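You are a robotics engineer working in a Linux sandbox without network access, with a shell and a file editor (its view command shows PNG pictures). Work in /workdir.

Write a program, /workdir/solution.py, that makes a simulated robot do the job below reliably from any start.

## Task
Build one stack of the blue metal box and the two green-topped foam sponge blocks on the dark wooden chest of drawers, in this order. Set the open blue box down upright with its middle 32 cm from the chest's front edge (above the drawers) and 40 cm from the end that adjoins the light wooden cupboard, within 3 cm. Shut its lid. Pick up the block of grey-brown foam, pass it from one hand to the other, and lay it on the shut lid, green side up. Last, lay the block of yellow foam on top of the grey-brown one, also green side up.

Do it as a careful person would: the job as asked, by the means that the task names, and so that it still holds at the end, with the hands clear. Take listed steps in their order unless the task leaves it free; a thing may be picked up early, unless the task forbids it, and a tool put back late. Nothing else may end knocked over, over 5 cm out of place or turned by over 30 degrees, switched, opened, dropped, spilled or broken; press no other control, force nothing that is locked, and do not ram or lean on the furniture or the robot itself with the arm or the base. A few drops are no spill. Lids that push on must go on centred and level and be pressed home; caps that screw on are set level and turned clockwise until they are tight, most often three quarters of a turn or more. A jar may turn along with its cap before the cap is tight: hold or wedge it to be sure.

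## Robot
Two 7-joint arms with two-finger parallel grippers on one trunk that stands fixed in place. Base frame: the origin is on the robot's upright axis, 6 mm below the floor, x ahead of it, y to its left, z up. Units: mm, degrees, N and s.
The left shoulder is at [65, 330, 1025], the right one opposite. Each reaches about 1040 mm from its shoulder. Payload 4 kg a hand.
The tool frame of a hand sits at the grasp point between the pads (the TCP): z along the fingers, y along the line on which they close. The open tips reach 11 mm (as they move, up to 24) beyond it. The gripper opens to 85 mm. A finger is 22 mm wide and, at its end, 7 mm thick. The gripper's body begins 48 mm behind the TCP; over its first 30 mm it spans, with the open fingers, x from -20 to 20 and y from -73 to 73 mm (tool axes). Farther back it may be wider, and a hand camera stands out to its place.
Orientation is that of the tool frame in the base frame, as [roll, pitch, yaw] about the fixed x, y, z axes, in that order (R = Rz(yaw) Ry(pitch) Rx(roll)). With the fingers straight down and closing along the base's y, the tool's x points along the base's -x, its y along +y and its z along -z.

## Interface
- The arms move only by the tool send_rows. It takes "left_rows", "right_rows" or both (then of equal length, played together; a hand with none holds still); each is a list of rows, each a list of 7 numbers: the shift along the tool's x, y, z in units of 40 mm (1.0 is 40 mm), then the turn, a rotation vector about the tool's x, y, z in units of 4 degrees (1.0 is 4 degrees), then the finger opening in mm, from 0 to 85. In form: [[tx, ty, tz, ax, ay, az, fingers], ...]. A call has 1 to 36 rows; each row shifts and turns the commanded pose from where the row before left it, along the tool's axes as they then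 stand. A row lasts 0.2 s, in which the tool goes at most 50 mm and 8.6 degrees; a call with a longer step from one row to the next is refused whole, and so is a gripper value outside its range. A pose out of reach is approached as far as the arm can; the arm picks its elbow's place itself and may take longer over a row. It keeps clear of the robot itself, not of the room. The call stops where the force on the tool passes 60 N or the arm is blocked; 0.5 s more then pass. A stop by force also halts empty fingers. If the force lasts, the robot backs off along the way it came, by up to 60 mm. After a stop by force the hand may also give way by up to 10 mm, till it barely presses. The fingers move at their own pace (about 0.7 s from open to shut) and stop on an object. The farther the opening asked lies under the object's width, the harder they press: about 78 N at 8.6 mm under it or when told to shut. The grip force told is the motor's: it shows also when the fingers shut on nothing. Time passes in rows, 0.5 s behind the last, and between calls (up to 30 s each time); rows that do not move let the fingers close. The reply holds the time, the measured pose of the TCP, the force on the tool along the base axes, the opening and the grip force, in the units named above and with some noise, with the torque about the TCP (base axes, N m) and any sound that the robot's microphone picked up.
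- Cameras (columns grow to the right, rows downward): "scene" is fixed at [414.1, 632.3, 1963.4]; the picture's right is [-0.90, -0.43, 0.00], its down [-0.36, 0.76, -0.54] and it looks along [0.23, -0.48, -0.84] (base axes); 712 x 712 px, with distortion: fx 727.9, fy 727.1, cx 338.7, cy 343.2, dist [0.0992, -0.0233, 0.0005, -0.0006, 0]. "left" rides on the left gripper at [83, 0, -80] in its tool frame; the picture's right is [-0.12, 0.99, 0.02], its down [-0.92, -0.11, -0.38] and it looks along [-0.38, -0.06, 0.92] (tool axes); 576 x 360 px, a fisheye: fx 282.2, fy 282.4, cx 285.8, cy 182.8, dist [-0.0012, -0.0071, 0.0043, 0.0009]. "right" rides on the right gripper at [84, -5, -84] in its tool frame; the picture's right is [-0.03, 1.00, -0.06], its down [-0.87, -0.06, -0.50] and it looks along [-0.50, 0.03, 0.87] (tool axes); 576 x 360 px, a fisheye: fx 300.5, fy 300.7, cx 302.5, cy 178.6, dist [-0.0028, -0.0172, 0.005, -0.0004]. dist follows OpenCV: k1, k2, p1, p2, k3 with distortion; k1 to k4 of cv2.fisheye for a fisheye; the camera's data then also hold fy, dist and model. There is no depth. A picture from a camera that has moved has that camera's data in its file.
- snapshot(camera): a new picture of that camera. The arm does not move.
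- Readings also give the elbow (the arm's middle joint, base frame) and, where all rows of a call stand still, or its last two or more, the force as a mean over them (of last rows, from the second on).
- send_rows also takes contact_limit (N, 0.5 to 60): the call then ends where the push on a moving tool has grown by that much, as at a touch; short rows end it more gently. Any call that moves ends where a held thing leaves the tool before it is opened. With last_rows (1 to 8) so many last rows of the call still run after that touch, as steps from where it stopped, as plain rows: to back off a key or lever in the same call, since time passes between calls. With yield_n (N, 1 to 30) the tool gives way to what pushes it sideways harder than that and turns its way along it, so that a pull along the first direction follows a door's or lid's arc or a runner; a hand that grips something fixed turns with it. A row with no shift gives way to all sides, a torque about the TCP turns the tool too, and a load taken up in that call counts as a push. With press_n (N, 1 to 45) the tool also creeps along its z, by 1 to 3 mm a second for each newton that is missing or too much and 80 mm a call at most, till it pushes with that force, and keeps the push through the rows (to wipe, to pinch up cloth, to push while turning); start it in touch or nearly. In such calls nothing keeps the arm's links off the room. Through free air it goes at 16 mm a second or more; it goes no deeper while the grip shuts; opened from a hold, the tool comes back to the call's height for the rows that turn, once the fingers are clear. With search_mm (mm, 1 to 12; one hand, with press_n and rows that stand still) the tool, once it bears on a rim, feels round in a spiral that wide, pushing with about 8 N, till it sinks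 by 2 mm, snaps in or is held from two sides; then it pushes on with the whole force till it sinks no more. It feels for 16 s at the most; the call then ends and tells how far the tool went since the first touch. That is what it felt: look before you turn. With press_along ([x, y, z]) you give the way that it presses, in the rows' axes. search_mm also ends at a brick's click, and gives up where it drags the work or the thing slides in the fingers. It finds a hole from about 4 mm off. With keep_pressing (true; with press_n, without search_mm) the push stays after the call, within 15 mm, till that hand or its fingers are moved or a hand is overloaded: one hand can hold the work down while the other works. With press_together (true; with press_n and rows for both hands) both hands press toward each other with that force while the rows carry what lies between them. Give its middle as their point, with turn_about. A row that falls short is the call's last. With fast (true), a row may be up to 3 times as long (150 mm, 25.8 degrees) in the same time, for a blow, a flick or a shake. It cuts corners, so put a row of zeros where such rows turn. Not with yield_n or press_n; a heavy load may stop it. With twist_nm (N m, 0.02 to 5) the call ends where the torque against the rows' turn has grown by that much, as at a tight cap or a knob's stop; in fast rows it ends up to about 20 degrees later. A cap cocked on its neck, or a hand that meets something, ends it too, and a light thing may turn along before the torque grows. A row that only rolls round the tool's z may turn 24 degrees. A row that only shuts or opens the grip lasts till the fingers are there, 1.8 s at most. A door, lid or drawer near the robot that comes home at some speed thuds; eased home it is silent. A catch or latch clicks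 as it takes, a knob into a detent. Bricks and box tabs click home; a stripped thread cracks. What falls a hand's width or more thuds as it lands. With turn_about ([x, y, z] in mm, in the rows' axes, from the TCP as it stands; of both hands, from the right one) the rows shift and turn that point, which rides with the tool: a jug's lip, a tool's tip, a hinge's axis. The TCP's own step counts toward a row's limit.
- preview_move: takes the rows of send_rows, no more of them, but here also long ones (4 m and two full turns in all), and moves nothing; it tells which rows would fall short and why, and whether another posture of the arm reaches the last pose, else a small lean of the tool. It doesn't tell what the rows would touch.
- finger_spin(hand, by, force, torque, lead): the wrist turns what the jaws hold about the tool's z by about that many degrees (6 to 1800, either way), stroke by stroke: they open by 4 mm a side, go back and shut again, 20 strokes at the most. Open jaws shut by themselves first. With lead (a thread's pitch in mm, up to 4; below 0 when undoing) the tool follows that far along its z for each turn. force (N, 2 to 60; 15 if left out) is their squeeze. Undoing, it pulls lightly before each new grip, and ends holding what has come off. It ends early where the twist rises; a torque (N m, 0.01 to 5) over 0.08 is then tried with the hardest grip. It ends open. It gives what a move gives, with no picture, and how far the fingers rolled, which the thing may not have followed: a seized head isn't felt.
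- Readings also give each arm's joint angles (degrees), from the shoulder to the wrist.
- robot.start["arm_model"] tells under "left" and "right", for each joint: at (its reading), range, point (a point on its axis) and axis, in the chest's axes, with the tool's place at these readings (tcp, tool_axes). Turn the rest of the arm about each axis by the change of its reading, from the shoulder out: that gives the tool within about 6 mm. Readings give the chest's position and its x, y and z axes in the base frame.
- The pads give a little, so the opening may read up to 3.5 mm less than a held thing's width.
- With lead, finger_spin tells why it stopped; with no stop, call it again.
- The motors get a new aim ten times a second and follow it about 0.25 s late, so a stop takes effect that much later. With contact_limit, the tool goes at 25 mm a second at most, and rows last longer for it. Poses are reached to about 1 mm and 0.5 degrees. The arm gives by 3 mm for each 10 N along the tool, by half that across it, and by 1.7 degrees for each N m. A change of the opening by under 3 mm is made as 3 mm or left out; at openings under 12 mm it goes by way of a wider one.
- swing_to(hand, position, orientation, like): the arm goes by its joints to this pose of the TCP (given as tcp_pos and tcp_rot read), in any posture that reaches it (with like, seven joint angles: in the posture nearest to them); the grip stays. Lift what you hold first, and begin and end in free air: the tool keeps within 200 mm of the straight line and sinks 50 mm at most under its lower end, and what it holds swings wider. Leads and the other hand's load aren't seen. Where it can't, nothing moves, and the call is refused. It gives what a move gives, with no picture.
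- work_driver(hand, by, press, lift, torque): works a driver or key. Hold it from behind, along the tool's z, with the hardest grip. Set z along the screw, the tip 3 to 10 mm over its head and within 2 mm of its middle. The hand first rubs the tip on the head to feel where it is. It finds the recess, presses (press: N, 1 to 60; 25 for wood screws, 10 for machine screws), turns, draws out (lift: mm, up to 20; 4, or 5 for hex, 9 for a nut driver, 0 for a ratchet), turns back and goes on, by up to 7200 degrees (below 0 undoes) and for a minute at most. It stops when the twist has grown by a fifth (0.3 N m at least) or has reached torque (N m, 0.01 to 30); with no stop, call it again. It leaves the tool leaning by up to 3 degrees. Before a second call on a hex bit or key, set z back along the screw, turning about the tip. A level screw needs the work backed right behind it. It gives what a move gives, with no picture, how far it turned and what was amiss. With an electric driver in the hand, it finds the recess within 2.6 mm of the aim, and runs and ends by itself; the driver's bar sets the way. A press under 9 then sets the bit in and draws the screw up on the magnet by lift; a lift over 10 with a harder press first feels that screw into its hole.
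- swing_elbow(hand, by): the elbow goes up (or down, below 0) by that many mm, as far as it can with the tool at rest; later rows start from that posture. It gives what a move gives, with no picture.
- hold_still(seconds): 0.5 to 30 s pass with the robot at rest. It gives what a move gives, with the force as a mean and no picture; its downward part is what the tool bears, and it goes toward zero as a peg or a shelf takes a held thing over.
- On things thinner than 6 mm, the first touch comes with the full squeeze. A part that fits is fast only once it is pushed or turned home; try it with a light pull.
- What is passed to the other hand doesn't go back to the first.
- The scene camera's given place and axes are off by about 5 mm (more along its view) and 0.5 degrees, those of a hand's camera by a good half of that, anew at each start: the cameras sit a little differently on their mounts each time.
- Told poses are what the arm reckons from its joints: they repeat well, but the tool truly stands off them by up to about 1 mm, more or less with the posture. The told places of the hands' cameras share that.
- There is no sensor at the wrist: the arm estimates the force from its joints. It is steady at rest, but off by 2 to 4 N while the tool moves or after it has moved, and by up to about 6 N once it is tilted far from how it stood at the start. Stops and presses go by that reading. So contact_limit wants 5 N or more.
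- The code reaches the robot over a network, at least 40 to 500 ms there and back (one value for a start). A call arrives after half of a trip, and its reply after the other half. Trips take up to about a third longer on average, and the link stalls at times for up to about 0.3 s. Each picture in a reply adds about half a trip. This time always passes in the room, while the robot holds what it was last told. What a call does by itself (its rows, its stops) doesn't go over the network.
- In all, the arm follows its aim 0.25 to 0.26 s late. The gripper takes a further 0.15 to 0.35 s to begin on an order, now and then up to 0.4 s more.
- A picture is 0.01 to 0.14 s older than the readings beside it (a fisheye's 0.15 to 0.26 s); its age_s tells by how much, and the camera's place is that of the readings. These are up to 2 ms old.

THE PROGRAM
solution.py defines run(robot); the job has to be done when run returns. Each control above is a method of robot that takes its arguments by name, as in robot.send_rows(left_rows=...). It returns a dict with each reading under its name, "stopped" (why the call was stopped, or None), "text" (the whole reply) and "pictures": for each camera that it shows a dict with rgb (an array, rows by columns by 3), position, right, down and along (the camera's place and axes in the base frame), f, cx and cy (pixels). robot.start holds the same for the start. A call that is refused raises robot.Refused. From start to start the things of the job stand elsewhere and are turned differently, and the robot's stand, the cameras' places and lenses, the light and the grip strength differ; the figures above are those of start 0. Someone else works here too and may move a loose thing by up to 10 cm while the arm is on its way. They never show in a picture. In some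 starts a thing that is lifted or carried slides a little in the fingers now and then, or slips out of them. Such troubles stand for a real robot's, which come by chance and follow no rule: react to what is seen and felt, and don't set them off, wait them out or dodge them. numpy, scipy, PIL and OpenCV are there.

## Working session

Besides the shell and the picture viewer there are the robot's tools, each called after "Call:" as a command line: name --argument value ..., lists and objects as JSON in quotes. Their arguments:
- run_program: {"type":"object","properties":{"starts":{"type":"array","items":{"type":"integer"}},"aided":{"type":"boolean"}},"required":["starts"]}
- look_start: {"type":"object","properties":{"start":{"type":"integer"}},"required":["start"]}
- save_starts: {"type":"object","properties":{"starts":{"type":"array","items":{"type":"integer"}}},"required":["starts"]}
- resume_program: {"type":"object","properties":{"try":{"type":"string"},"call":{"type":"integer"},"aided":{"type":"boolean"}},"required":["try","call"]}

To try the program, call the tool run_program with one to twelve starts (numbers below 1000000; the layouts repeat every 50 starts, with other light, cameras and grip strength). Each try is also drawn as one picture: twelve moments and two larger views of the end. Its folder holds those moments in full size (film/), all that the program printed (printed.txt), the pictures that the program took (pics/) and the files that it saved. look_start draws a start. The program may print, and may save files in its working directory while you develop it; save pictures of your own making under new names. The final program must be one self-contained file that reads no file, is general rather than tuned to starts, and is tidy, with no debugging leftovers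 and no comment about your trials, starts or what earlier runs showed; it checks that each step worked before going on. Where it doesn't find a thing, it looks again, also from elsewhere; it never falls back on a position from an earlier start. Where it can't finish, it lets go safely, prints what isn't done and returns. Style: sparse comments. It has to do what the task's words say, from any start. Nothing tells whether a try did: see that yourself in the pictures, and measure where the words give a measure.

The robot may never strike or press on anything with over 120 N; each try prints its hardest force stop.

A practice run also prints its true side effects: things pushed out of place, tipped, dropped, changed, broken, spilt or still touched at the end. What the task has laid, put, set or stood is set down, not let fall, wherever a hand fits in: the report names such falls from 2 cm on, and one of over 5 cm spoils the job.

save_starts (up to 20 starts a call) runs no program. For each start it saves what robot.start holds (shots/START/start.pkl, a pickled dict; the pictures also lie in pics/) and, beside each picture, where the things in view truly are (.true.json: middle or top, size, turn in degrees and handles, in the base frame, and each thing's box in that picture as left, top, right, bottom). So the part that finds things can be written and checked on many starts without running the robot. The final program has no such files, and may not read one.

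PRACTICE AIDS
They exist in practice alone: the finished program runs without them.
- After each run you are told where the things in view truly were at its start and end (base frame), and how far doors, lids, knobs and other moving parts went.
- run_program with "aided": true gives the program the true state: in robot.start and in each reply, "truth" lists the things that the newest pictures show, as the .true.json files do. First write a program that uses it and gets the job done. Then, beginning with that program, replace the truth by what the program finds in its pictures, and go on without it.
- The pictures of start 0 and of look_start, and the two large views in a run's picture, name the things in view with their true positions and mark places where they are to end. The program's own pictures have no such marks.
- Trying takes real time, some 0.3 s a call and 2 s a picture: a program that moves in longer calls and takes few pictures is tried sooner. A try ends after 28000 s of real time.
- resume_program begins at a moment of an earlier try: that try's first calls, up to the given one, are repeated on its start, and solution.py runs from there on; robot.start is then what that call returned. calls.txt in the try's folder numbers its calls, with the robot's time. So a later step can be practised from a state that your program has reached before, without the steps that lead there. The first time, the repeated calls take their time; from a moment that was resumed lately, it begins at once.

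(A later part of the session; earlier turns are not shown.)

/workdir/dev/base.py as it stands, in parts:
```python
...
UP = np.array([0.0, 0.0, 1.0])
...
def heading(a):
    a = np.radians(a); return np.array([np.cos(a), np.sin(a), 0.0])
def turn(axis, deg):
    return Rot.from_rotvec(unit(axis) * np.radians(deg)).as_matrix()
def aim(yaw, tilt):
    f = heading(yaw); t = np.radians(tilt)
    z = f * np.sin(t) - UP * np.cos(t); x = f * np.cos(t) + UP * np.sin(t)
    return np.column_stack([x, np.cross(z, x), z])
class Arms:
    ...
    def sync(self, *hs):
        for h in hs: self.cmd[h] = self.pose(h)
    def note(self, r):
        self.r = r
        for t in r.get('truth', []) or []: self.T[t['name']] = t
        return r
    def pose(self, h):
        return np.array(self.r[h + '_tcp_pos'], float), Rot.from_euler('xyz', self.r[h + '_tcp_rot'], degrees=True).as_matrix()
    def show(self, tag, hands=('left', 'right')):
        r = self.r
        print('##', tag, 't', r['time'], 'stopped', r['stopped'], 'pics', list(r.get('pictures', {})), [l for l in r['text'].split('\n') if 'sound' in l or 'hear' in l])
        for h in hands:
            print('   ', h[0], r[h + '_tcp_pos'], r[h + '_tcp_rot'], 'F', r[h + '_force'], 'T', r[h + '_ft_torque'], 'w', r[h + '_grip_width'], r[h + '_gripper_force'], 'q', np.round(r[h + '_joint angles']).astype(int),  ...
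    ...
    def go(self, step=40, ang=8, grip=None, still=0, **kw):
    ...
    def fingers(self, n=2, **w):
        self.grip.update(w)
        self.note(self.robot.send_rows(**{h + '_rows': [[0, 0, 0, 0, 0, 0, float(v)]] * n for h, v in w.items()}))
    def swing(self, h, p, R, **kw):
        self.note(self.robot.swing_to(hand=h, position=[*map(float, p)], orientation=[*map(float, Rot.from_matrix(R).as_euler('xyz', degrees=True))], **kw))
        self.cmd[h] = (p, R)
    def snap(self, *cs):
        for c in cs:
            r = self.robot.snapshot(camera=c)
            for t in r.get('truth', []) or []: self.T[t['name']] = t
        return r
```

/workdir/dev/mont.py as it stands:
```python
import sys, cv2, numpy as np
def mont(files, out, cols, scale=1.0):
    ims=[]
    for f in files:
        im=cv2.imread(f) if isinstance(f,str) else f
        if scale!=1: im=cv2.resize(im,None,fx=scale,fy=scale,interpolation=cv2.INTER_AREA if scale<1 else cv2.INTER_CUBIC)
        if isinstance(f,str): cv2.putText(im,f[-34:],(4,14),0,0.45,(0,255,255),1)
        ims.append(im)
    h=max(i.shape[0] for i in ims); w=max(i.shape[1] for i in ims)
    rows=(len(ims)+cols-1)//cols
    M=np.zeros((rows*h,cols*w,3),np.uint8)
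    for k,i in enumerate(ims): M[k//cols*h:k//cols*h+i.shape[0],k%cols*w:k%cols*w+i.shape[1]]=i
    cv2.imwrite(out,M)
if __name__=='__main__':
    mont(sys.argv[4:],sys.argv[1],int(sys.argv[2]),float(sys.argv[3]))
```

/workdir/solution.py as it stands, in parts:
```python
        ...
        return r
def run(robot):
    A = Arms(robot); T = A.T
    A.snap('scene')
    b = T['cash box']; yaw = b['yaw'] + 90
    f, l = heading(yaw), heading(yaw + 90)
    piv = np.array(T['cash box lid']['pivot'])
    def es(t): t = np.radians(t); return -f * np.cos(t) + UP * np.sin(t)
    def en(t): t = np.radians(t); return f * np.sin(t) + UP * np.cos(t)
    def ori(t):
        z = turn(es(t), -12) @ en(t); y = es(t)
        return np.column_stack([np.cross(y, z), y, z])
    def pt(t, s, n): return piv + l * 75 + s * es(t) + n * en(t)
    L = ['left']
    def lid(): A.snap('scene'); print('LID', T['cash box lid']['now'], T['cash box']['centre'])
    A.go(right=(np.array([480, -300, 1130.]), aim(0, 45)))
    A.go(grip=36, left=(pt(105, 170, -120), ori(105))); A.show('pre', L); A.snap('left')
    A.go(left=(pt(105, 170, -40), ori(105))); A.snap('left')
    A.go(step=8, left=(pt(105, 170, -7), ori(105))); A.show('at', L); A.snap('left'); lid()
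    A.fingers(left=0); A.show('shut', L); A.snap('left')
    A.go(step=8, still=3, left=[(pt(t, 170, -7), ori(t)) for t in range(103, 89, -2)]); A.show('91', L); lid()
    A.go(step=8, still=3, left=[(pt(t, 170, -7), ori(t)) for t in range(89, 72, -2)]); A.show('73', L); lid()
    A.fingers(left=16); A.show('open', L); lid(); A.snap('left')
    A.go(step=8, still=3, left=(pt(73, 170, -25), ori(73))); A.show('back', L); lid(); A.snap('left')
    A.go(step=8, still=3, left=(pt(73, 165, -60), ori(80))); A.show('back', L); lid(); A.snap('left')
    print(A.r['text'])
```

Call:
resume_program --try "004_start0" --call 34 --aided true

```text
start 0: the program ran to its end; ended at 108 s after 24 calls; force stops 0; side effects: cash box lid is still touched; picture: runs/005_start0/film.png
truly, at the start (base frame, mm): cash box middle [734.0, 264.0, 909.0], turned -88.0 degrees; packing chest top top [762.0, -33.0, 882.0], turned -84.0 degrees; cash box lid middle [865.0, 270.0, 1018.0], turned to 105.0 degrees (shut 0.0, open 105.0); grimy old sponge middle [538.0, 39.0, 899.0]; sponge middle [512.0, 254.0, 899.0]
truly, at the end (base frame, mm): cash box middle [826.0, 60.0, 909.0], turned -78.0 degrees; packing chest top top [762.0, -33.0, 882.0], turned -84.0 degrees; cash box lid middle [872.0, 70.0, 1020.0], turned to 50.4 degrees (shut 0.0, open 105.0); grimy old sponge middle [538.0, 39.0, 899.0]; sponge middle [512.0, 254.0, 899.0]; cash box lock middle [747.0, 47.0, 914.0], turned to -0.0 degrees (shut 0.0, open 90.0); small brass cash box key middle [725.0, 39.0, 915.0], turned 12.0 degrees; desk fan plug middle [1021.0, -78.0, 1025.0], turned -84.0 degrees; top left packing chest drawer middle [669.0, 197.0, 752.0], slid to 0.0 (shut 0.0, open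 421.0); desk fan vanes middle [847.0, -339.0, 1142.0], turned to 0.0 degrees (shut 0.0, open 180.0); desk fan speed dial middle [820.0, -330.0, 929.0], turned to 0.0 degrees (shut 0.0, open 120.0); desk fan cord middle [987.0, -192.0, 901.0]; desk fan middle [885.0, -352.0, 1078.0], turned -109.0 degrees; top right packing chest drawer middle [718.0, -278.0, 752.0], slid to 0.0 (shut 0.0, open 421.0)
truly, parts that move: cash box lid turns from 0 (shut) to 105 (open) degrees: 105 at the start, 50.4 to 105 on the way, 50.4 at the end; cash box lock turns from 0 (shut) to 90 (open) degrees: -0 at the start, -0 to -0 on the way, -0 at the end; top left packing chest drawer slides from 0 (shut) to 421 (open) mm: 0 at the start, 0 to 0 on the way, 0 at the end; second left packing chest drawer slides from 0 (shut) to 421 (open) mm: -0 at the start, -0 to -0 on the way, -0 at the end; top right packing chest drawer slides from 0 (shut) to 421 (open) mm: 0 at the start, 0 to 0 on the way, 0 at the end; desk fan speed dial turns from 0 (shut) to 120 (open) degrees: 0 at the start, 0 to 0 on the way, 0 at the end; desk fan vanes turns from 0 (shut) to 180 (open) degrees: 0 at the start, 0 to 0 on the way, 0 at the end; second right packing chest drawer slides from 0 (shut) to 421 (open) mm: 0 at the start, 0 to 0 on the way, 0 at the end
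6, -0.04, -0.53] w 36.0 0.1 q [ -9  59 -57  66 -50 -36  -5] el [ 412  392 1247] err [ 0.8  2.8 -0.4] [-0.2  0.1  0.2]
LID 105.0 [814.0, 55.0, 909.0]
## shut t 90.7 stopped None pics [] []
    l [927.6, 143.8, 1108.0] [106.0, 3.6, 84.1] F [-4.8, 1.5, 8.8] T [-0.15, 1.23, -0.7] w 3.5 74.2 q [ -9  58 -56  66 -55 -35  -2] el [ 408  391 1254] err [-2.6  0.3  5. ] [-0.4  1.4 -0.4]
## 91 t 94.0 stopped None pics [] []
    l [888.5, 140.4, 1106.4] [92.0, 0.5, 83.7] F [-1.8, 0.6, 3.0] T [-0.18, 0.73, -0.6] w 3.2 73.3 q [-13  62 -60  82 -19 -52 -27] el [ 417  418 1229] err [-0.7  1.2 -0.7] [-0.2  1.  -0.3]
LID 81.1 [840.0, 58.0, 909.0]
## 73 t 97.7 stopped None pics [] []
    l [836.9, 135.6, 1096.3] [74.5, -3.6, 84.4] F [1.7, 1.4, -5.7] T [-0.03, 1.09, -0.68] w 3.2 73.5 q [-12  70 -57  93   7 -76 -36] el [ 442  421 1176] err [-0.2  1.9 -1.2] [ 0.2  1.1 -0. ]
LID 65.2 [841.0, 60.0, 913.0]
## open t 99.7 stopped None pics [] []
    l [838.0, 138.7, 1099.8] [73.2, -3.5, 85.1] F [1.9, 4.9, 0.0] T [0.09, 0.11, -0.46] w 16.0 1.3 q [-12  70 -56  92   8 -77 -36] el [ 444  420 1173] err [0.9 5.  2.3] [ 0.  -0.2  0.6]
LID 69.7 [831.0, 58.0, 909.0]
## back t 103.4 stopped None pics [] []
    l [820.8, 134.9, 1092.5] [73.4, -3.5, 84.7] F [1.3, 1.4, 4.4] T [0.08, 0.28, -0.49] w 16.0 0.0 q [-12  70 -56  96   8 -80 -36] el [ 444  420 1173] err [0.8 3.  0.2] [0.  0.  0.2]
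LID 61.5 [831.0, 58.0, 909.0]
## back t 106.7 stopped None pics [] []
    l [789.9, 132.1, 1076.5] [79.9, -2.2, 84.6] F [2.0, 3.9, -0.3] T [0.11, 0.12, -0.34] w 16.0 1.6 q [-13  68 -59 103   0 -82 -34] el [ 435  423 1191] err [ 1.8  3.6 -0.7] [ 0.1 -0.3  0.4]
LID 50.4 [826.0, 60.0, 909.0]
time: 106.7
left_tcp_pos: [789.9, 132.1, 1076.5]
left_tcp_rot: [79.9, -2.2, 84.6]
left_force: [2.0, 3.9, -0.3]
left_mean force: [2.24, 2.79, -0.52]
left_ft_torque: [0.11, 0.12, -0.34]
left_grip_width: 16.0
left_gripper_force: 1.6
left_joint angles: [-12.7, 67.5, -58.9, 103.1, -0.4, -81.5, -34.2]
left_elbow: [435.1, 423.0, 1191.1]
right_tcp_pos: [481.5, -299.1, 1131.0]
right_tcp_rot: [-179.9, -45.0, 0.2]
right_force: [2.1, -1.9, -0.9]
right_mean force: [2.12, -1.87, -0.85]
right_ft_torque: [0.06, 0.43, 0.3]
right_grip_width: 40.0
right_gripper_force: 0.0
right_joint angles: [19.0, -13.9, 8.1, 119.3, 17.7, 31.0, -21.7]
right_elbow: [-33.1, -368.0, 1433.1]
left joints allow a turn about the tool's z of: [360.0, -230.0]
chest position: [-0.0, 0.2, 1024.9]
chest axes: [[1.0, 0.0, -0.0001], [0.0, 1.0, -0.0001], [0.0001, 0.0001, 1.0]]
```

```bash
cd /workdir; D=$(ls -d runs/* | tail -1); cut -c1-260 $D/printed.txt | sed -E 's/ el \[[^]]*\]//' | grep -v '^left\|^right\|^chest'; ls $D/pics/*.png; python3 dev/mont.py view/m1.png 3 1 $D/pics/*left.png
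```

```text
## pre t 83.7 stopped None pics [] []
    l [822.0, 134.9, 1132.7] [105.0, 2.9, 84.8] F [-0.3, 1.7, 1.4] T [-0.19, -0.1, -0.49] w 36.0 0.0 q [-14  48 -62  88 -49 -47 -15] err [0.4 2.8 0.4] [0.2 0.3 0.4]
## at t 87.8 stopped None pics [] []
    l [931.0, 146.3, 1102.6] [104.8, 3.3, 84.6] F [-0.2, 2.1, 2.0] T [-0.16, -0.04, -0.53] w 36.0 0.1 q [ -9  59 -57  66 -50 -36  -5] err [ 0.8  2.8 -0.4] [-0.2  0.1  0.2]
LID 105.0 [814.0, 55.0, 909.0]
## shut t 90.7 stopped None pics [] []
    l [927.6, 143.8, 1108.0] [106.0, 3.6, 84.1] F [-4.8, 1.5, 8.8] T [-0.15, 1.23, -0.7] w 3.5 74.2 q [ -9  58 -56  66 -55 -35  -2] err [-2.6  0.3  5. ] [-0.4  1.4 -0.4]
## 91 t 94.0 stopped None pics [] []
    l [888.5, 140.4, 1106.4] [92.0, 0.5, 83.7] F [-1.8, 0.6, 3.0] T [-0.18, 0.73, -0.6] w 3.2 73.3 q [-13  62 -60  82 -19 -52 -27] err [-0.7  1.2 -0.7] [-0.2  1.  -0.3]
LID 81.1 [840.0, 58.0, 909.0]
## 73 t 97.7 stopped None pics [] []
    l [836.9, 135.6, 1096.3] [74.5, -3.6, 84.4] F [1.7, 1.4, -5.7] T [-0.03, 1.09, -0.68] w 3.2 73.5 q [-12  70 -57  93   7 -76 -36] err [-0.2  1.9 -1.2] [ 0.2  1.1 -0. ]
LID 65.2 [841.0, 60.0, 913.0]
## open t 99.7 stopped None pics [] []
    l [838.0, 138.7, 1099.8] [73.2, -3.5, 85.1] F [1.9, 4.9, 0.0] T [0.09, 0.11, -0.46] w 16.0 1.3 q [-12  70 -56  92   8 -77 -36] err [0.9 5.  2.3] [ 0.  -0.2  0.6]
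LID 69.7 [831.0, 58.0, 909.0]
## back t 103.4 stopped None pics [] []
    l [820.8, 134.9, 1092.5] [73.4, -3.5, 84.7] F [1.3, 1.4, 4.4] T [0.08, 0.28, -0.49] w 16.0 0.0 q [-12  70 -56  96   8 -80 -36] err [0.8 3.  0.2] [0.  0.  0.2]
LID 61.5 [831.0, 58.0, 909.0]
## back t 106.7 stopped None pics [] []
    l [789.9, 132.1, 1076.5] [79.9, -2.2, 84.6] F [2.0, 3.9, -0.3] T [0.11, 0.12, -0.34] w 16.0 1.6 q [-13  68 -59 103   0 -82 -34] err [ 1.8  3.6 -0.7] [ 0.1 -0.3  0.4]
LID 50.4 [826.0, 60.0, 909.0]
time: 106.7
runs/005_start0/pics/048_scene.png
runs/005_start0/pics/052_left.png
runs/005_start0/pics/054_left.png
runs/005_start0/pics/056_left.png
runs/005_start0/pics/057_scene.png
runs/005_start0/pics/059_left.png
runs/005_start0/pics/062_scene.png
runs/005_start0/pics/064_scene.png
runs/005_start0/pics/066_scene.png
runs/005_start0/pics/067_left.png
runs/005_start0/pics/069_scene.png
runs/005_start0/pics/070_left.png
runs/005_start0/pics/072_scene.png
runs/005_start0/pics/073_left.png
```

View /workdir/view/m1.png

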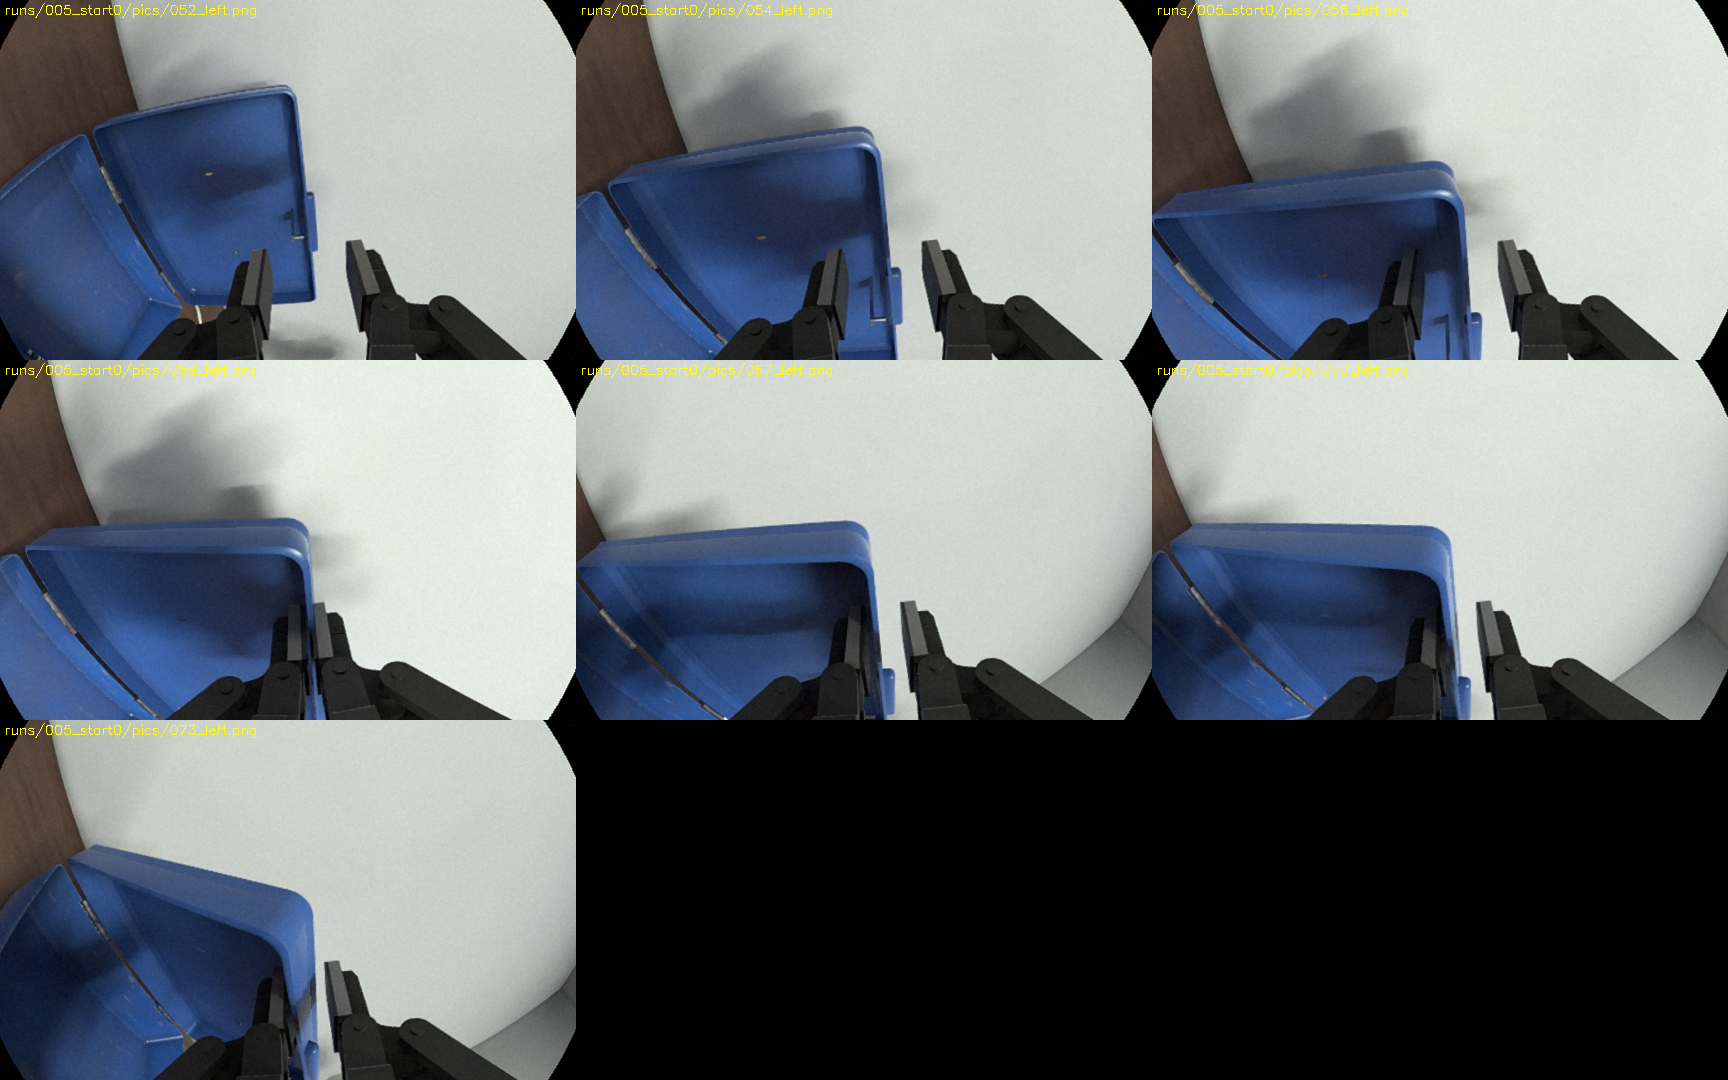

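```bash
cd /workdir; cat > dev/e3.py <<'E'
def run(robot):
    A = Arms(robot); T = A.T
    A.snap('scene')
    b = T['cash box']; yaw = b['yaw'] + 90
    f, l = heading(yaw), heading(yaw + 90)
    piv = np.array(T['cash box lid']['pivot'])
    def es(t): t = np.radians(t); return -f * np.cos(t) + UP * np.sin(t)
    def en(t): t = np.radians(t); return f * np.sin(t) + UP * np.cos(t)
    def ori(pitch, yw=-12):
        t = 90 + pitch
        z = turn(es(t), yw) @ en(t); y = es(t)
        return np.column_stack([np.cross(y, z), y, z])
    def at(t, R, y, z): return piv + l * 70 + 172 * es(t) - R @ np.array([0, y, z]), R
    L = ['left']
    def lid(): A.snap('scene'); print('LID', T['cash box lid']['now'], T['cash box']['centre'], T['cash box']['yaw'], [s for s in A.r['text'].split('\n') if not s.startswith(('left_', 'right_', 'chest', 'time'))])
    A.go(right=(np.array([480, -300, 1130.]), aim(0, 45)))
    R = ori(5)
    A.go(grip=34, left=at(105, R, 5, 120)); A.show('pre', L)
    A.sync('left')
    A.go(left=at(105, R, 5, 10)); A.snap('left')
    A.go(step=2, contact_limit=6, left=at(105, R, 25, 10)); A.show('touch', L); A.snap('left'); lid()
    print('y of rim', R.T @ (piv + l * 70 + 172 * es(105) - A.pose('left')[0]))
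    d = A.cmd['left'][0] - at(105, R, 17, 10)[0]
    A.go(step=8, press_n=10, press_along=[0, -1, 0], left=[(at(t, R, 17, 10)[0] + d, R) for t in [105] * 4 + list(range(103, 70, -2))]); A.show('71', L); lid(); A.snap('left')
    A.sync('left')
    A.go(step=3, left=at(71, R, -5, 2)); A.show('released', L); lid(); A.snap('left')
    A.go(step=10, left=[at(t, ori(np.interp(t, [10, 71], [20, 5]), np.interp(t, [10, 71], [0, -12])), np.interp(t, [40, 71], [-17, -5]), np.interp(t, [20, 71], [8, 2])) for t in range(68, 30, -3)]); A.show('32', L); lid(); A.snap('left')
    A.fingers(left=60)
    A.go(step=6, left=[at(t, ori(np.interp(t, [10, 71], [20, 5]), np.interp(t, [10, 71], [0, -12])), -30, 6) for t in range(26, 7, -3)]); A.show('8', L); lid(); A.snap('left')
    A.go(step=1.5, contact_limit=5, left=at(0, ori(20, 0), -30, 8)); A.show('rim', L); lid(); A.snap('left')
    p, R = A.pose('left')
    for k in (4, 8, 12, 16, 30):
        A.go(step=1.5, left=(p + UP * 1 - f * k, R)); A.show('out', L); lid()
    A.go(left=(p + UP * 150 - f * 100, R)); A.snap('left', 'right', 'scene'); print(T['cash box lid'])
    A.go(left=(np.array([480, 330, 1130.]), aim(0, 45)))
E
cat dev/base.py dev/e3.py > solution.py; sed -i 's/^def run(robot):/def main(robot):/' solution.py; cat >> dev/tail.py <<'E'
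def run(robot):
    import contextlib, traceback
    with open('log.txt', 'w') as fh, contextlib.redirect_stdout(fh):
        try: main(robot)
        except Exception: print(traceback.format_exc())
E
cat dev/tail.py >> solution.py
```

```text
(no output)
```

Call:
resume_program --try "004_start0" --call 34 --aided true

```text
start 0: the program ran to its end; ended at 132 s after 39 calls; force stops 0; side effects: none; picture: runs/006_start0/film.png
truly, at the start (base frame, mm): cash box middle [734.0, 264.0, 909.0], turned -88.0 degrees; packing chest top top [762.0, -33.0, 882.0], turned -84.0 degrees; cash box lid middle [865.0, 270.0, 1018.0], turned to 105.0 degrees (shut 0.0, open 105.0); grimy old sponge middle [538.0, 39.0, 899.0]; sponge middle [512.0, 254.0, 899.0]
truly, at the end (base frame, mm): cash box middle [781.0, 60.0, 909.0], turned -74.0 degrees; packing chest top top [762.0, -33.0, 882.0], turned -84.0 degrees; cash box lid middle [779.0, 59.0, 959.0], turned to -0.0 degrees (shut 0.0, open 105.0); grimy old sponge middle [538.0, 39.0, 899.0]; sponge middle [512.0, 254.0, 899.0]; lint roller middle [641.0, 571.0, 987.0], turned -8.0 degrees; desk fan vanes middle [847.0, -339.0, 1142.0], turned to 0.0 degrees (shut 0.0, open 180.0); desk fan speed dial middle [820.0, -330.0, 929.0], turned to 0.0 degrees (shut 0.0, open 120.0); small brass cash box key middle [681.0, 32.0, 915.0], turned 16.0 degrees; cash box lock middle [703.0, 41.0, 914.0], turned to -0.0 degrees (shut 0.0, open 90.0); desk fan middle [885.0, -352.0, 1078.0], turned -109.0 degrees; top left packing chest drawer middle [669.0, 197.0, 752.0], slid to 0.0 (shut 0.0, open 421.0); top right packing chest drawer middle [718.0, -278.0, 752.0], slid to 0.0 (shut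 0.0, open 421.0)
truly, parts that move: cash box lid turns from 0 (shut) to 105 (open) degrees: 105 at the start, -0 to 105 on the way, -0 at the end; cash box lock turns from 0 (shut) to 90 (open) degrees: -0 at the start, -0 to -0 on the way, -0 at the end; desk fan speed dial turns from 0 (shut) to 120 (open) degrees: 0 at the start, 0 to 0 on the way, 0 at the end; desk fan vanes turns from 0 (shut) to 180 (open) degrees: 0 at the start, 0 to 0 on the way, 0 at the end; top right packing chest drawer slides from 0 (shut) to 421 (open) mm: 0 at the start, 0 to 0 on the way, 0 at the end; top left packing chest drawer slides from 0 (shut) to 421 (open) mm: 0 at the start, 0 to 0 on the way, 0 at the end; second left packing chest drawer slides from 0 (shut) to 421 (open) mm: -0 at the start, -0 to -0 on the way, -0 at the end
```

```bash
cd /workdir; D=$(ls -d runs/* | tail -1); cut -c1-260 $(find $D -name log.txt) | sed -E 's/ el \[[^]]*\]//' ; python3 dev/mont.py view/m1.png 3 0.8 $D/pics/*left.png $(ls $D/pics/*right.png | tail -1); ls $D/pics/*scene.png | tail -1
```

```text
## pre t 84.4 stopped None pics [] []
    l [819.6, 153.3, 1108.9] [95.0, 0.8, 84.1] F [0.8, 1.9, 2.3] T [-0.02, 0.15, -0.47] w 33.9 0.0 q [  52   48   57  100 -175   37   46] err [1.  1.5 0.5] [0.2 0.1 0.1]
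## touch t 89.2 stopped stopped in row 11 (left hand): the force on the tool changed by as much as was asked; the commanded pose now lies on the row's line, as far along as the tool got pics [] []
    l [926.7, 140.8, 1087.7] [94.7, 1.2, 84.2] F [-0.2, 2.8, 4.1] T [-0.09, 0.05, -0.65] w 33.9 0.4 q [  43   61   58   76 -171   28   33] err [0. 0. 0.] [0. 0. 0.]
LID 105.0 [814.0, 55.0, 909.0] -84.0 ["left joints allow a turn about the tool's z of: [270.0, -220.0]", "stopped in row 11 (left hand): the force on the tool changed by as much as was asked; the commanded pose now lies on the row's line, as far along as the t
y of rim [-0.6 16.3 10. ]
## 71 t 95.2 stopped None pics [] []
    l [825.9, 129.3, 1086.6] [94.5, 1.1, 84.0] F [-0.2, 2.2, 9.4] T [0.09, -0.05, -0.58] w 34.4 3.4 q [  56   57   64   98 -176   38   37] err [-0.8 -1.   2.4] [-0.1 -0.4 -0. ]
LID 70.6 [814.0, 55.0, 909.0] -84.0 ["left joints allow a turn about the tool's z of: [270.0, -210.0]"]
## released t 98.5 stopped None pics [] []
    l [836.7, 131.0, 1098.9] [95.6, 1.0, 84.1] F [-0.5, 2.0, 0.3] T [-0.16, -0.19, -0.54] w 33.9 0.5 q [  55   56   66   95 -170   34   32] err [ 0.3  2.  -5.9] [0.1 0.7 0. ]
LID 66.8 [814.0, 55.0, 909.0] -84.0 ["left joints allow a turn about the tool's z of: [270.0, -220.0]"]
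## 32 t 102.8 stopped None pics [] []
    l [746.6, 121.1, 1040.8] [104.8, 1.1, 91.7] F [0.5, 0.8, 0.0] T [-0.1, 0.09, -0.36] w 33.9 0.9 q [  72   61   78  107 -158   25   10] err [ 0.1  1.5 -5.5] [-0.   0.2 -0.1]
LID 31.9 [802.0, 57.0, 909.0] -79.0 ["left joints allow a turn about the tool's z of: [270.0, -210.0]"]
## 8 t 108.9 stopped None pics [] []
    l [728.2, 118.9, 985.7] [110.5, -0.1, 96.3] F [0.5, 1.6, 1.7] T [-0.17, 0.2, -0.33] w 60.0 1.1 q [  74   63   75  106 -154   17    4] err [-0.7  1.6 -5.5] [0.  0.5 0.3]
LID 8.4 [801.0, 57.0, 909.0] -79.0 ["left joints allow a turn about the tool's z of: [270.0, -200.0]"]
## rim t 113.2 stopped stopped in row 13 (left hand): the force on the tool changed by as much as was asked; the commanded pose now lies on the row's line, as far along as the tool got pics [] []
    l [726.7, 118.9, 975.0] [110.4, 0.1, 96.3] F [0.0, 1.6, 4.0] T [-0.28, 0.16, -0.31] w 60.0 0.0 q [  74   65   75  107 -155   18    3] err [0. 0. 0.] [0. 0. 0.]
LID 4.7 [801.0, 57.0, 909.0] -79.0 ["left joints allow a turn about the tool's z of: [270.0, -200.0]", "stopped in row 13 (left hand): the force on the tool changed by as much as was asked; the commanded pose now lies on the row's line, as far along as the too
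## out t 115.5 stopped None pics [] []
    l [723.7, 118.4, 975.6] [110.2, 0.1, 96.4] F [4.7, 1.8, 3.8] T [-0.19, 0.18, -0.46] w 60.0 0.1 q [  75   65   76  108 -155   18    3] err [ 1.  -0.1 -0.4] [ 0.  -0.2  0.1]
LID 4.7 [800.0, 57.0, 909.0] -78.0 ["left joints allow a turn about the tool's z of: [270.0, -200.0]"]
## out t 117.4 stopped None pics [] []
    l [719.4, 117.8, 975.9] [110.2, 0.1, 96.4] F [3.4, 1.6, 2.8] T [-0.04, 0.07, -0.47] w 60.0 0.2 q [  76   65   76  108 -156   18    3] err [ 0.7 -0.3 -0.1] [ 0.  -0.2  0.1]
LID 4.7 [798.0, 57.0, 909.0] -78.0 ["left joints allow a turn about the tool's z of: [270.0, -200.0]"]
## out t 119.2 stopped None pics [] []
    l [715.9, 116.9, 976.1] [110.2, 0.1, 96.4] F [4.6, 1.8, 4.2] T [-0.11, 0.04, -0.45] w 59.5 0.1 q [  76   65   76  109 -156   18    3] err [ 1.1 -0.7  0.1] [ 0.  -0.2  0.1]
LID 4.7 [796.0, 57.0, 909.0] -77.0 ["left joints allow a turn about the tool's z of: [270.0, -200.0]"]
## out t 121.1 stopped None pics [] []
    l [711.5, 116.7, 976.3] [110.2, 0.2, 96.4] F [3.3, 2.8, 5.2] T [-0.16, 0.01, -0.67] w 59.5 0.1 q [  77   65   76  109 -156   18    3] err [ 0.7 -0.5  0.3] [-0.1 -0.2  0.1]
LID 4.7 [793.0, 58.0, 909.0] -77.0 ["left joints allow a turn about the tool's z of: [270.0, -200.0]"]
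## out t 124.4 stopped None pics [] []
    l [698.8, 115.6, 976.5] [110.2, 0.3, 96.4] F [4.5, 0.8, 5.7] T [-0.15, 0.09, -0.38] w 59.5 0.0 q [  79   66   78  111 -154   19   -1] err [ 1.9 -0.2  0.5] [-0.2 -0.2  0.1]
LID 4.7 [784.0, 60.0, 909.0] -75.0 ["left joints allow a turn about the tool's z of: [270.0, -200.0]"]
{'name': 'cash box lid', 'centre': [779.0, 59.0, 959.0], 'handles': [[696.0, 36.0, 943.0]], 'moves': 'turns', 'axis': [-0.27, 0.96, 0.0], 'pivot': [865.0, 84.0, 937.0], 'now': -0.0, 'shut_open': [0.0, 105.0]}
runs/006_start0/pics/090_scene.png
```

View /workdir/view/m1.png

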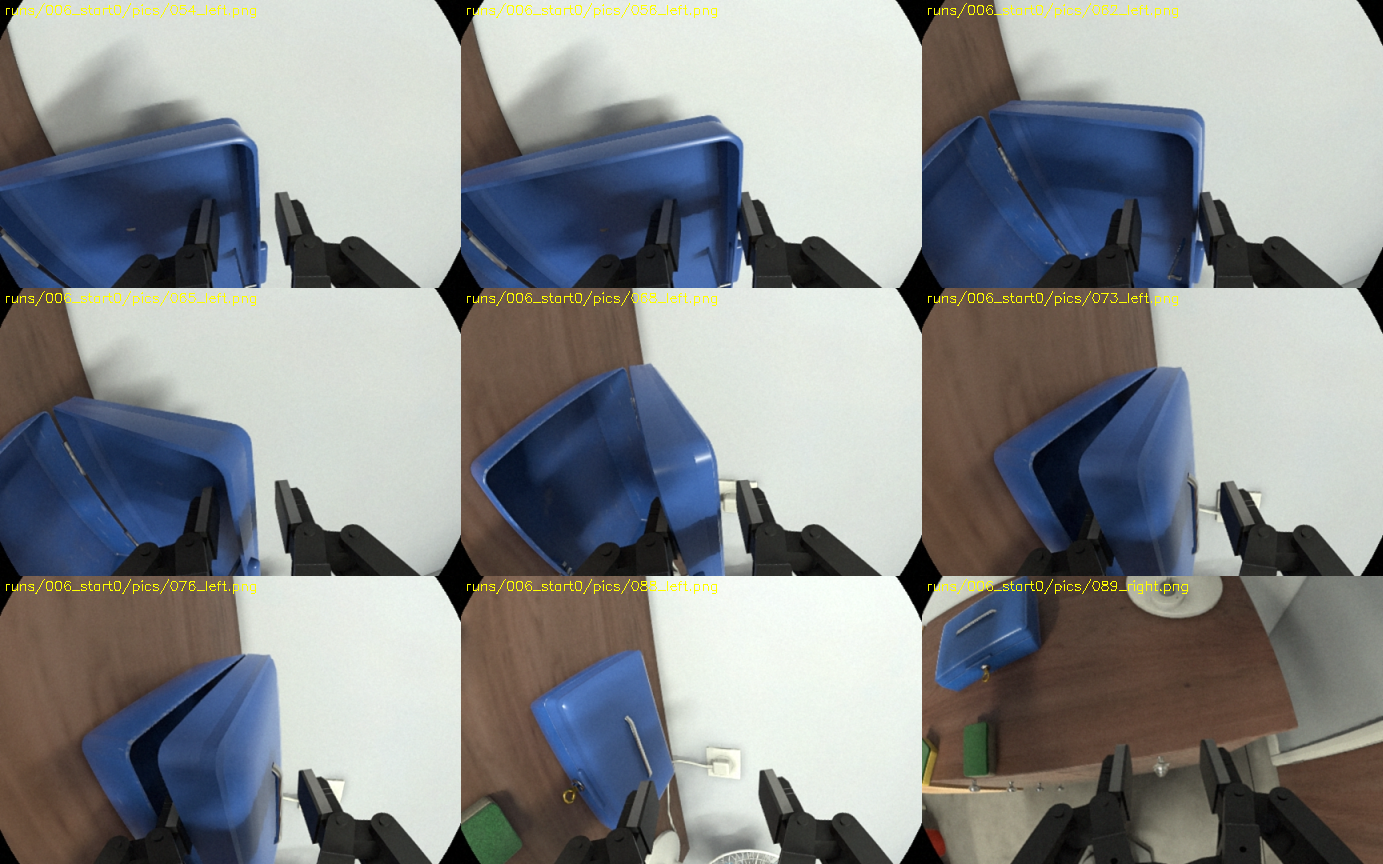

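```bash
cd /workdir; cat > dev/e3.py <<'E'
def tip(w): return np.sqrt(57**2 - (w / 2 - 5)**2) - 32
def main(robot):
    A = Arms(robot); T = A.T
    A.snap('scene')
    b = T['cash box']; yaw = b['yaw'] + 90
    f, l = heading(yaw), heading(yaw + 90)
    piv = np.array(T['cash box lid']['pivot'])
    def es(t): t = np.radians(t); return -f * np.cos(t) + UP * np.sin(t)
    def en(t): t = np.radians(t); return f * np.sin(t) + UP * np.cos(t)
    def ori(pitch, yw=-12):
        t = 90 + pitch
        z = turn(es(t), yw) @ en(t); y = es(t)
        return np.column_stack([np.cross(y, z), y, z])
    def at(t, R, y, z): return piv + l * 60 + 172 * es(t) - R @ np.array([0, y, z]), R
    L = ['left']
    def lid(): A.snap('scene'); print('LID', T['cash box lid']['now'], T['cash box']['centre'], T['cash box']['yaw'], [s for s in A.r['text'].split('\n') if not s.startswith(('left', 'right', 'chest', 'time', 'stopped'))])
    A.go(right=(np.array([480, -300, 1130.]), aim(0, 45)))
    R = ori(5)
    A.swing('left', np.array([640, 230, 1150.]), R, like=[15, 20, 0, 120, 0, -45, -90]); A.show('swung', L)
    A.go(grip=30, left=at(105, R, 3, 80)); A.show('pre', L)
    A.sync('left')
    A.go(left=at(105, R, 3, 10))
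    A.go(step=2, contact_limit=6, left=at(105, R, 25, 10)); A.show('touch', L)
    d = A.cmd['left'][0] - at(105, R, 15, 10)[0]
    A.go(step=8, press_n=10, press_along=[0, -1, 0], left=[(at(t, R, 15, 10)[0] + d, R) for t in [105] * 4 + list(range(103, 70, -2))]); A.show('71', L); lid()
    A.sync('left')
    A.go(step=3, left=at(71, R, -2, 6)); A.show('released', L); lid()
    A.sync('left')
    def rest(t):
        w = np.interp(t, [50, 70], [70, 30])
        return at(t, ori(np.interp(t, [40, 71], [35, 5]), np.interp(t, [30, 71], [0, -12])), -w / 2 + np.interp(t, [50, 71], [0, 13]), tip(w) - np.interp(t, [10, 30], [12, 18])), w
    for seg in (range(68, 49, -2), range(47, 28, -3), range(26, 7, -3)):
        rows = []
        for t in seg:
            P, w = rest(t); rows += A.rows({'left': [P]}, {'left': w}, 20, 8)['left']; A.cmd['left'] = P
        A.note(robot.send_rows(left_rows=rows)); A.show(t, L); lid(); A.snap('left')
    A.grip['left'] = 70
    R = ori(35, 0); p = at(0, R, -35, tip(70))[0]
    A.go(step=2, left=(p + UP * 9 + f * 8, R)); A.show('low', L); lid(); A.snap('left')
    for k in (4, 0, -4, -10):
        A.go(step=1.5, left=(p + UP * 9 + f * k, R)); A.show('out', L); lid()
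    A.go(left=(p + UP * 20 - f * 40, R)); A.snap('left')
    A.go(left=(p + UP * 150 - f * 100, R)); A.snap('scene'); print(T['cash box lid'])
    A.swing('left', np.array([520, 330, 1150.]), aim(0, 45), like=[0, 0, 0, 110, 0, 30, 0]); A.show('swung', L)
    c = np.array(T['cash box']['centre']); c[2] = 882
    R = aim(yaw + 10, 35)
    A.go(right=(c + UP * 95 - f * 130, aim(yaw + 10, 85))); A.snap('right')
    for k in (-50, -20, 0, 10, 20, 30, 55):
        A.go(grip=0, right=(c + UP * 150 + f * k - R[:, 2] * 24, R)); A.sync('right')
        if k in (-50, 0): A.snap('right')
        A.go(step=3, contact_limit=5, right=(c + UP * 70 + f * k - R[:, 2] * 24 + R[:, 0] * 11, R))
        p, Q = A.pose('right'); q = p + Q @ [-11, 0, 24] - c
        print(k, q @ f, q[2], A.r['right_force'])
        A.go(right=(p + UP * 40, R))
    A.go(right=(np.array([520, -300, 1150.]), aim(0, 45))); lid()
E
cat dev/base.py dev/e3.py dev/tail.py > solution.py
```

```text
(no output)
```

Call:
resume_program --try "004_start0" --call 34 --aided true

```text
start 0: the program ran to its end; ended at 201 s after 62 calls; force stops 0; side effects: none; picture: runs/007_start0/film.png
truly, at the start (base frame, mm): cash box middle [734.0, 264.0, 909.0], turned -88.0 degrees; packing chest top top [762.0, -33.0, 882.0], turned -84.0 degrees; cash box lid middle [865.0, 270.0, 1018.0], turned to 105.0 degrees (shut 0.0, open 105.0); grimy old sponge middle [538.0, 39.0, 899.0]; sponge middle [512.0, 254.0, 899.0]
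truly, at the end (base frame, mm): cash box middle [799.0, 54.0, 909.0], turned -78.0 degrees; packing chest top top [762.0, -33.0, 882.0], turned -84.0 degrees; cash box lid middle [797.0, 53.0, 959.0], turned to -0.0 degrees (shut 0.0, open 105.0); grimy old sponge middle [538.0, 39.0, 899.0]; sponge middle [512.0, 254.0, 899.0]; desk fan vanes middle [847.0, -339.0, 1142.0], turned to 0.0 degrees (shut 0.0, open 180.0); lint roller middle [641.0, 571.0, 987.0], turned -8.0 degrees; desk fan speed dial middle [820.0, -330.0, 929.0], turned to 0.0 degrees (shut 0.0, open 120.0); desk fan middle [885.0, -352.0, 1078.0], turned -109.0 degrees; top right packing chest drawer middle [718.0, -278.0, 752.0], slid to 0.0 (shut 0.0, open 421.0); small brass cash box key middle [698.0, 33.0, 915.0], turned 12.0 degrees; cash box lock middle [720.0, 41.0, 914.0], turned to -0.0 degrees (shut 0.0, open 90.0); top left packing chest drawer middle [669.0, 197.0, 752.0], slid to 0.0 (shut 0.0, open 421.0)
truly, parts that move: cash box lid turns from 0 (shut) to 105 (open) degrees: 105 at the start, -0 to 105 on the way, -0 at the end; cash box lock turns from 0 (shut) to 90 (open) degrees: -0 at the start, -0 to -0 on the way, -0 at the end; desk fan speed dial turns from 0 (shut) to 120 (open) degrees: 0 at the start, 0 to 0 on the way, 0 at the end; desk fan vanes turns from 0 (shut) to 180 (open) degrees: 0 at the start, 0 to 0 on the way, 0 at the end; top right packing chest drawer slides from 0 (shut) to 421 (open) mm: 0 at the start, 0 to 0 on the way, 0 at the end; top left packing chest drawer slides from 0 (shut) to 421 (open) mm: 0 at the start, 0 to 0 on the way, 0 at the end; second left packing chest drawer slides from 0 (shut) to 421 (open) mm: -0 at the start, -0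 to -0 on the way, -0 at the end
```

```bash
cd /workdir; D=$(ls -d runs/* | tail -1); cut -c1-260 $(find $D -name log.txt) | sed -E 's/ el \[[^]]*\]//; s/ T \[[^]]*\]//' ; python3 dev/mont.py view/m1.png 3 1 $D/pics/*left.png $D/pics/*right.png; tail -3 $D/calls.txt
```

```text
## swung t 89.5 stopped None pics [] []
    l [640.2, 230.3, 1149.8] [94.8, 0.8, 84.2] F [0.2, 2.7, 2.7] w 40.0 0.0 q [ 14  14   0 131 -10 -50 -85] err [ 0.2  0.3 -0.2] [ 0.2 -0.1  0.2]
## pre t 91.7 stopped None pics [] []
    l [859.8, 137.1, 1107.1] [94.7, 1.1, 84.1] F [-0.5, 1.9, 3.0] w 30.1 0.1 q [ 20  42   3  89 -19 -37 -78] err [ 0.3 -0.6  0.1] [-0.1 -0.2  0.1]
## touch t 96.1 stopped stopped in row 12 (left hand): the force on the tool changed by as much as was asked; the commanded pose now lies on the row's line, as far along as the tool got pics [] []
    l [927.7, 131.4, 1090.0] [94.4, 1.1, 84.1] F [0.0, 1.3, 4.6] w 30.1 0.9 q [ 18  51   4  74 -19 -31 -78] err [0. 0. 0.] [0. 0. 0.]
## 71 t 101.1 stopped None pics [] []
    l [826.2, 119.9, 1088.6] [94.6, 0.9, 84.1] F [-1.1, 1.0, 10.2] w 30.4 3.7 q [ 22  41   2  96 -21 -44 -78] err [-1.5 -1.   2.1] [ 0.1 -0.3  0.1]
LID 70.4 [814.0, 55.0, 909.0] -84.0 []
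## released t 103.6 stopped None pics [] []
    l [834.1, 121.1, 1093.9] [95.8, 1.0, 84.1] F [-0.1, 1.8, 1.6] w 30.1 0.1 q [ 22  41   2  94 -22 -40 -77] err [ 0.8  1.6 -8.2] [0.1 0.9 0. ]
LID 64.9 [814.0, 55.0, 909.0] -84.0 []
## 50 t 107.0 stopped None pics [] []
    l [801.9, 113.7, 1099.7] [115.1, 2.4, 90.5] F [0.0, 2.4, -0.2] w 70.1 0.4 q [ 58  43  59  86 -77  10 -51] err [ 0.8 -1.  -0. ] [ 0.1 -0.1 -0.2]
LID 53.6 [799.0, 54.0, 909.0] -78.0 []
## 29 t 110.1 stopped None pics [] []
    l [765.1, 110.3, 1047.5] [125.0, 0.2, 96.0] F [0.3, -0.8, 1.4] w 70.1 0.7 q [ 66  53  76  85 -62  28 -77] err [-1.  -0.9 -0.9] [-0.2 -0.  -0. ]
LID 32.6 [799.0, 54.0, 909.0] -78.0 []
## 8 t 113.2 stopped None pics [] []
    l [741.1, 107.9, 992.1] [124.9, 0.3, 96.0] F [-0.1, -0.5, 1.2] w 70.1 0.8 q [ 67  52  68  94 -70  16 -68] err [-0.6 -0.7 -0.1] [-0.3 -0.1  0. ]
LID 12.3 [799.0, 54.0, 909.0] -78.0 []
## low t 115.9 stopped None pics [] []
    l [738.2, 108.6, 983.6] [124.9, 0.3, 96.0] F [1.1, 1.1, -0.3] w 70.1 0.3 q [ 67  52  66  95 -71  14 -67] err [ 0.   0.4 -0.5] [-0.3 -0.1  0. ]
LID 9.1 [799.0, 54.0, 909.0] -78.0 []
## out t 118.2 stopped None pics [] []
    l [734.0, 106.8, 983.9] [124.9, 0.2, 95.9] F [1.4, 1.3, 0.2] w 70.1 0.6 q [ 67  52  66  95 -71  14 -67] err [-0.2 -1.  -0.2] [-0.2 -0.1 -0.1]
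LID 8.4 [799.0, 54.0, 909.0] -78.0 []
## out t 120.0 stopped None pics [] []
    l [729.7, 107.2, 983.7] [124.9, 0.2, 95.9] F [1.0, 1.8, -0.5] w 70.1 0.1 q [ 68  51  66  96 -71  14 -66] err [-0.5 -0.2 -0.4] [-0.2 -0.1 -0.1]
LID 7.4 [799.0, 54.0, 909.0] -78.0 []
## out t 121.9 stopped None pics [] []
    l [725.9, 106.6, 983.7] [124.9, 0.2, 95.9] F [1.5, 3.3, -0.3] w 70.1 0.4 q [ 68  51  66  97 -71  13 -66] err [-0.3 -0.4 -0.4] [-0.2 -0.1 -0.1]
LID 6.5 [799.0, 54.0, 909.0] -78.0 []
## out t 123.9 stopped None pics [] []
    l [719.9, 105.5, 983.6] [124.9, 0.2, 95.9] F [0.3, 1.2, -0.7] w 70.1 0.2 q [ 69  50  66  98 -72  12 -66] err [-0.4 -0.8 -0.5] [-0.2 -0.1 -0.1]
LID 5.2 [799.0, 54.0, 909.0] -78.0 []
{'name': 'cash box lid', 'centre': [797.0, 53.0, 959.0], 'handles': [[713.0, 36.0, 943.0]], 'moves': 'turns', 'axis': [-0.2, 0.98, 0.0], 'pivot': [885.0, 72.0, 937.0], 'now': -0.0, 'shut_open': [0.0, 105.0]}
## swung t 134.1 stopped None pics [] []
    l [520.2, 330.5, 1149.6] [-179.9, -44.9, 0.0] F [-0.6, 0.1, 1.6] w 70.1 0.0 q [ -5  -9  -4 112  -2  32   2] err [ 0.2  0.5 -0.4] [0.1 0.1 0.1]
-50 -51.88033249839585 83.33982751487918 [1.8, -1.4, 0.1]
-20 -20.226087142110572 83.32278035102695 [-0.5, -1.8, 0.6]
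0 -2.779627508885713 90.84788644192167 [0.4, -2.1, 1.2]
10 5.005314495039217 111.23946863607682 [0.6, -2.0, -1.8]
20 18.429200623424876 83.3480357913711 [0.9, -3.1, -0.2]
30 28.952326190144547 83.43946863607675 [0.4, -2.5, -0.8]
55 51.81265404488369 83.27361408351612 [0.3, -1.2, 0.4]
LID -0.0 [799.0, 54.0, 909.0] -78.0 []
94 194.6 s send_rows
95 200.0 s send_rows
96 200.3 s snapshot
```

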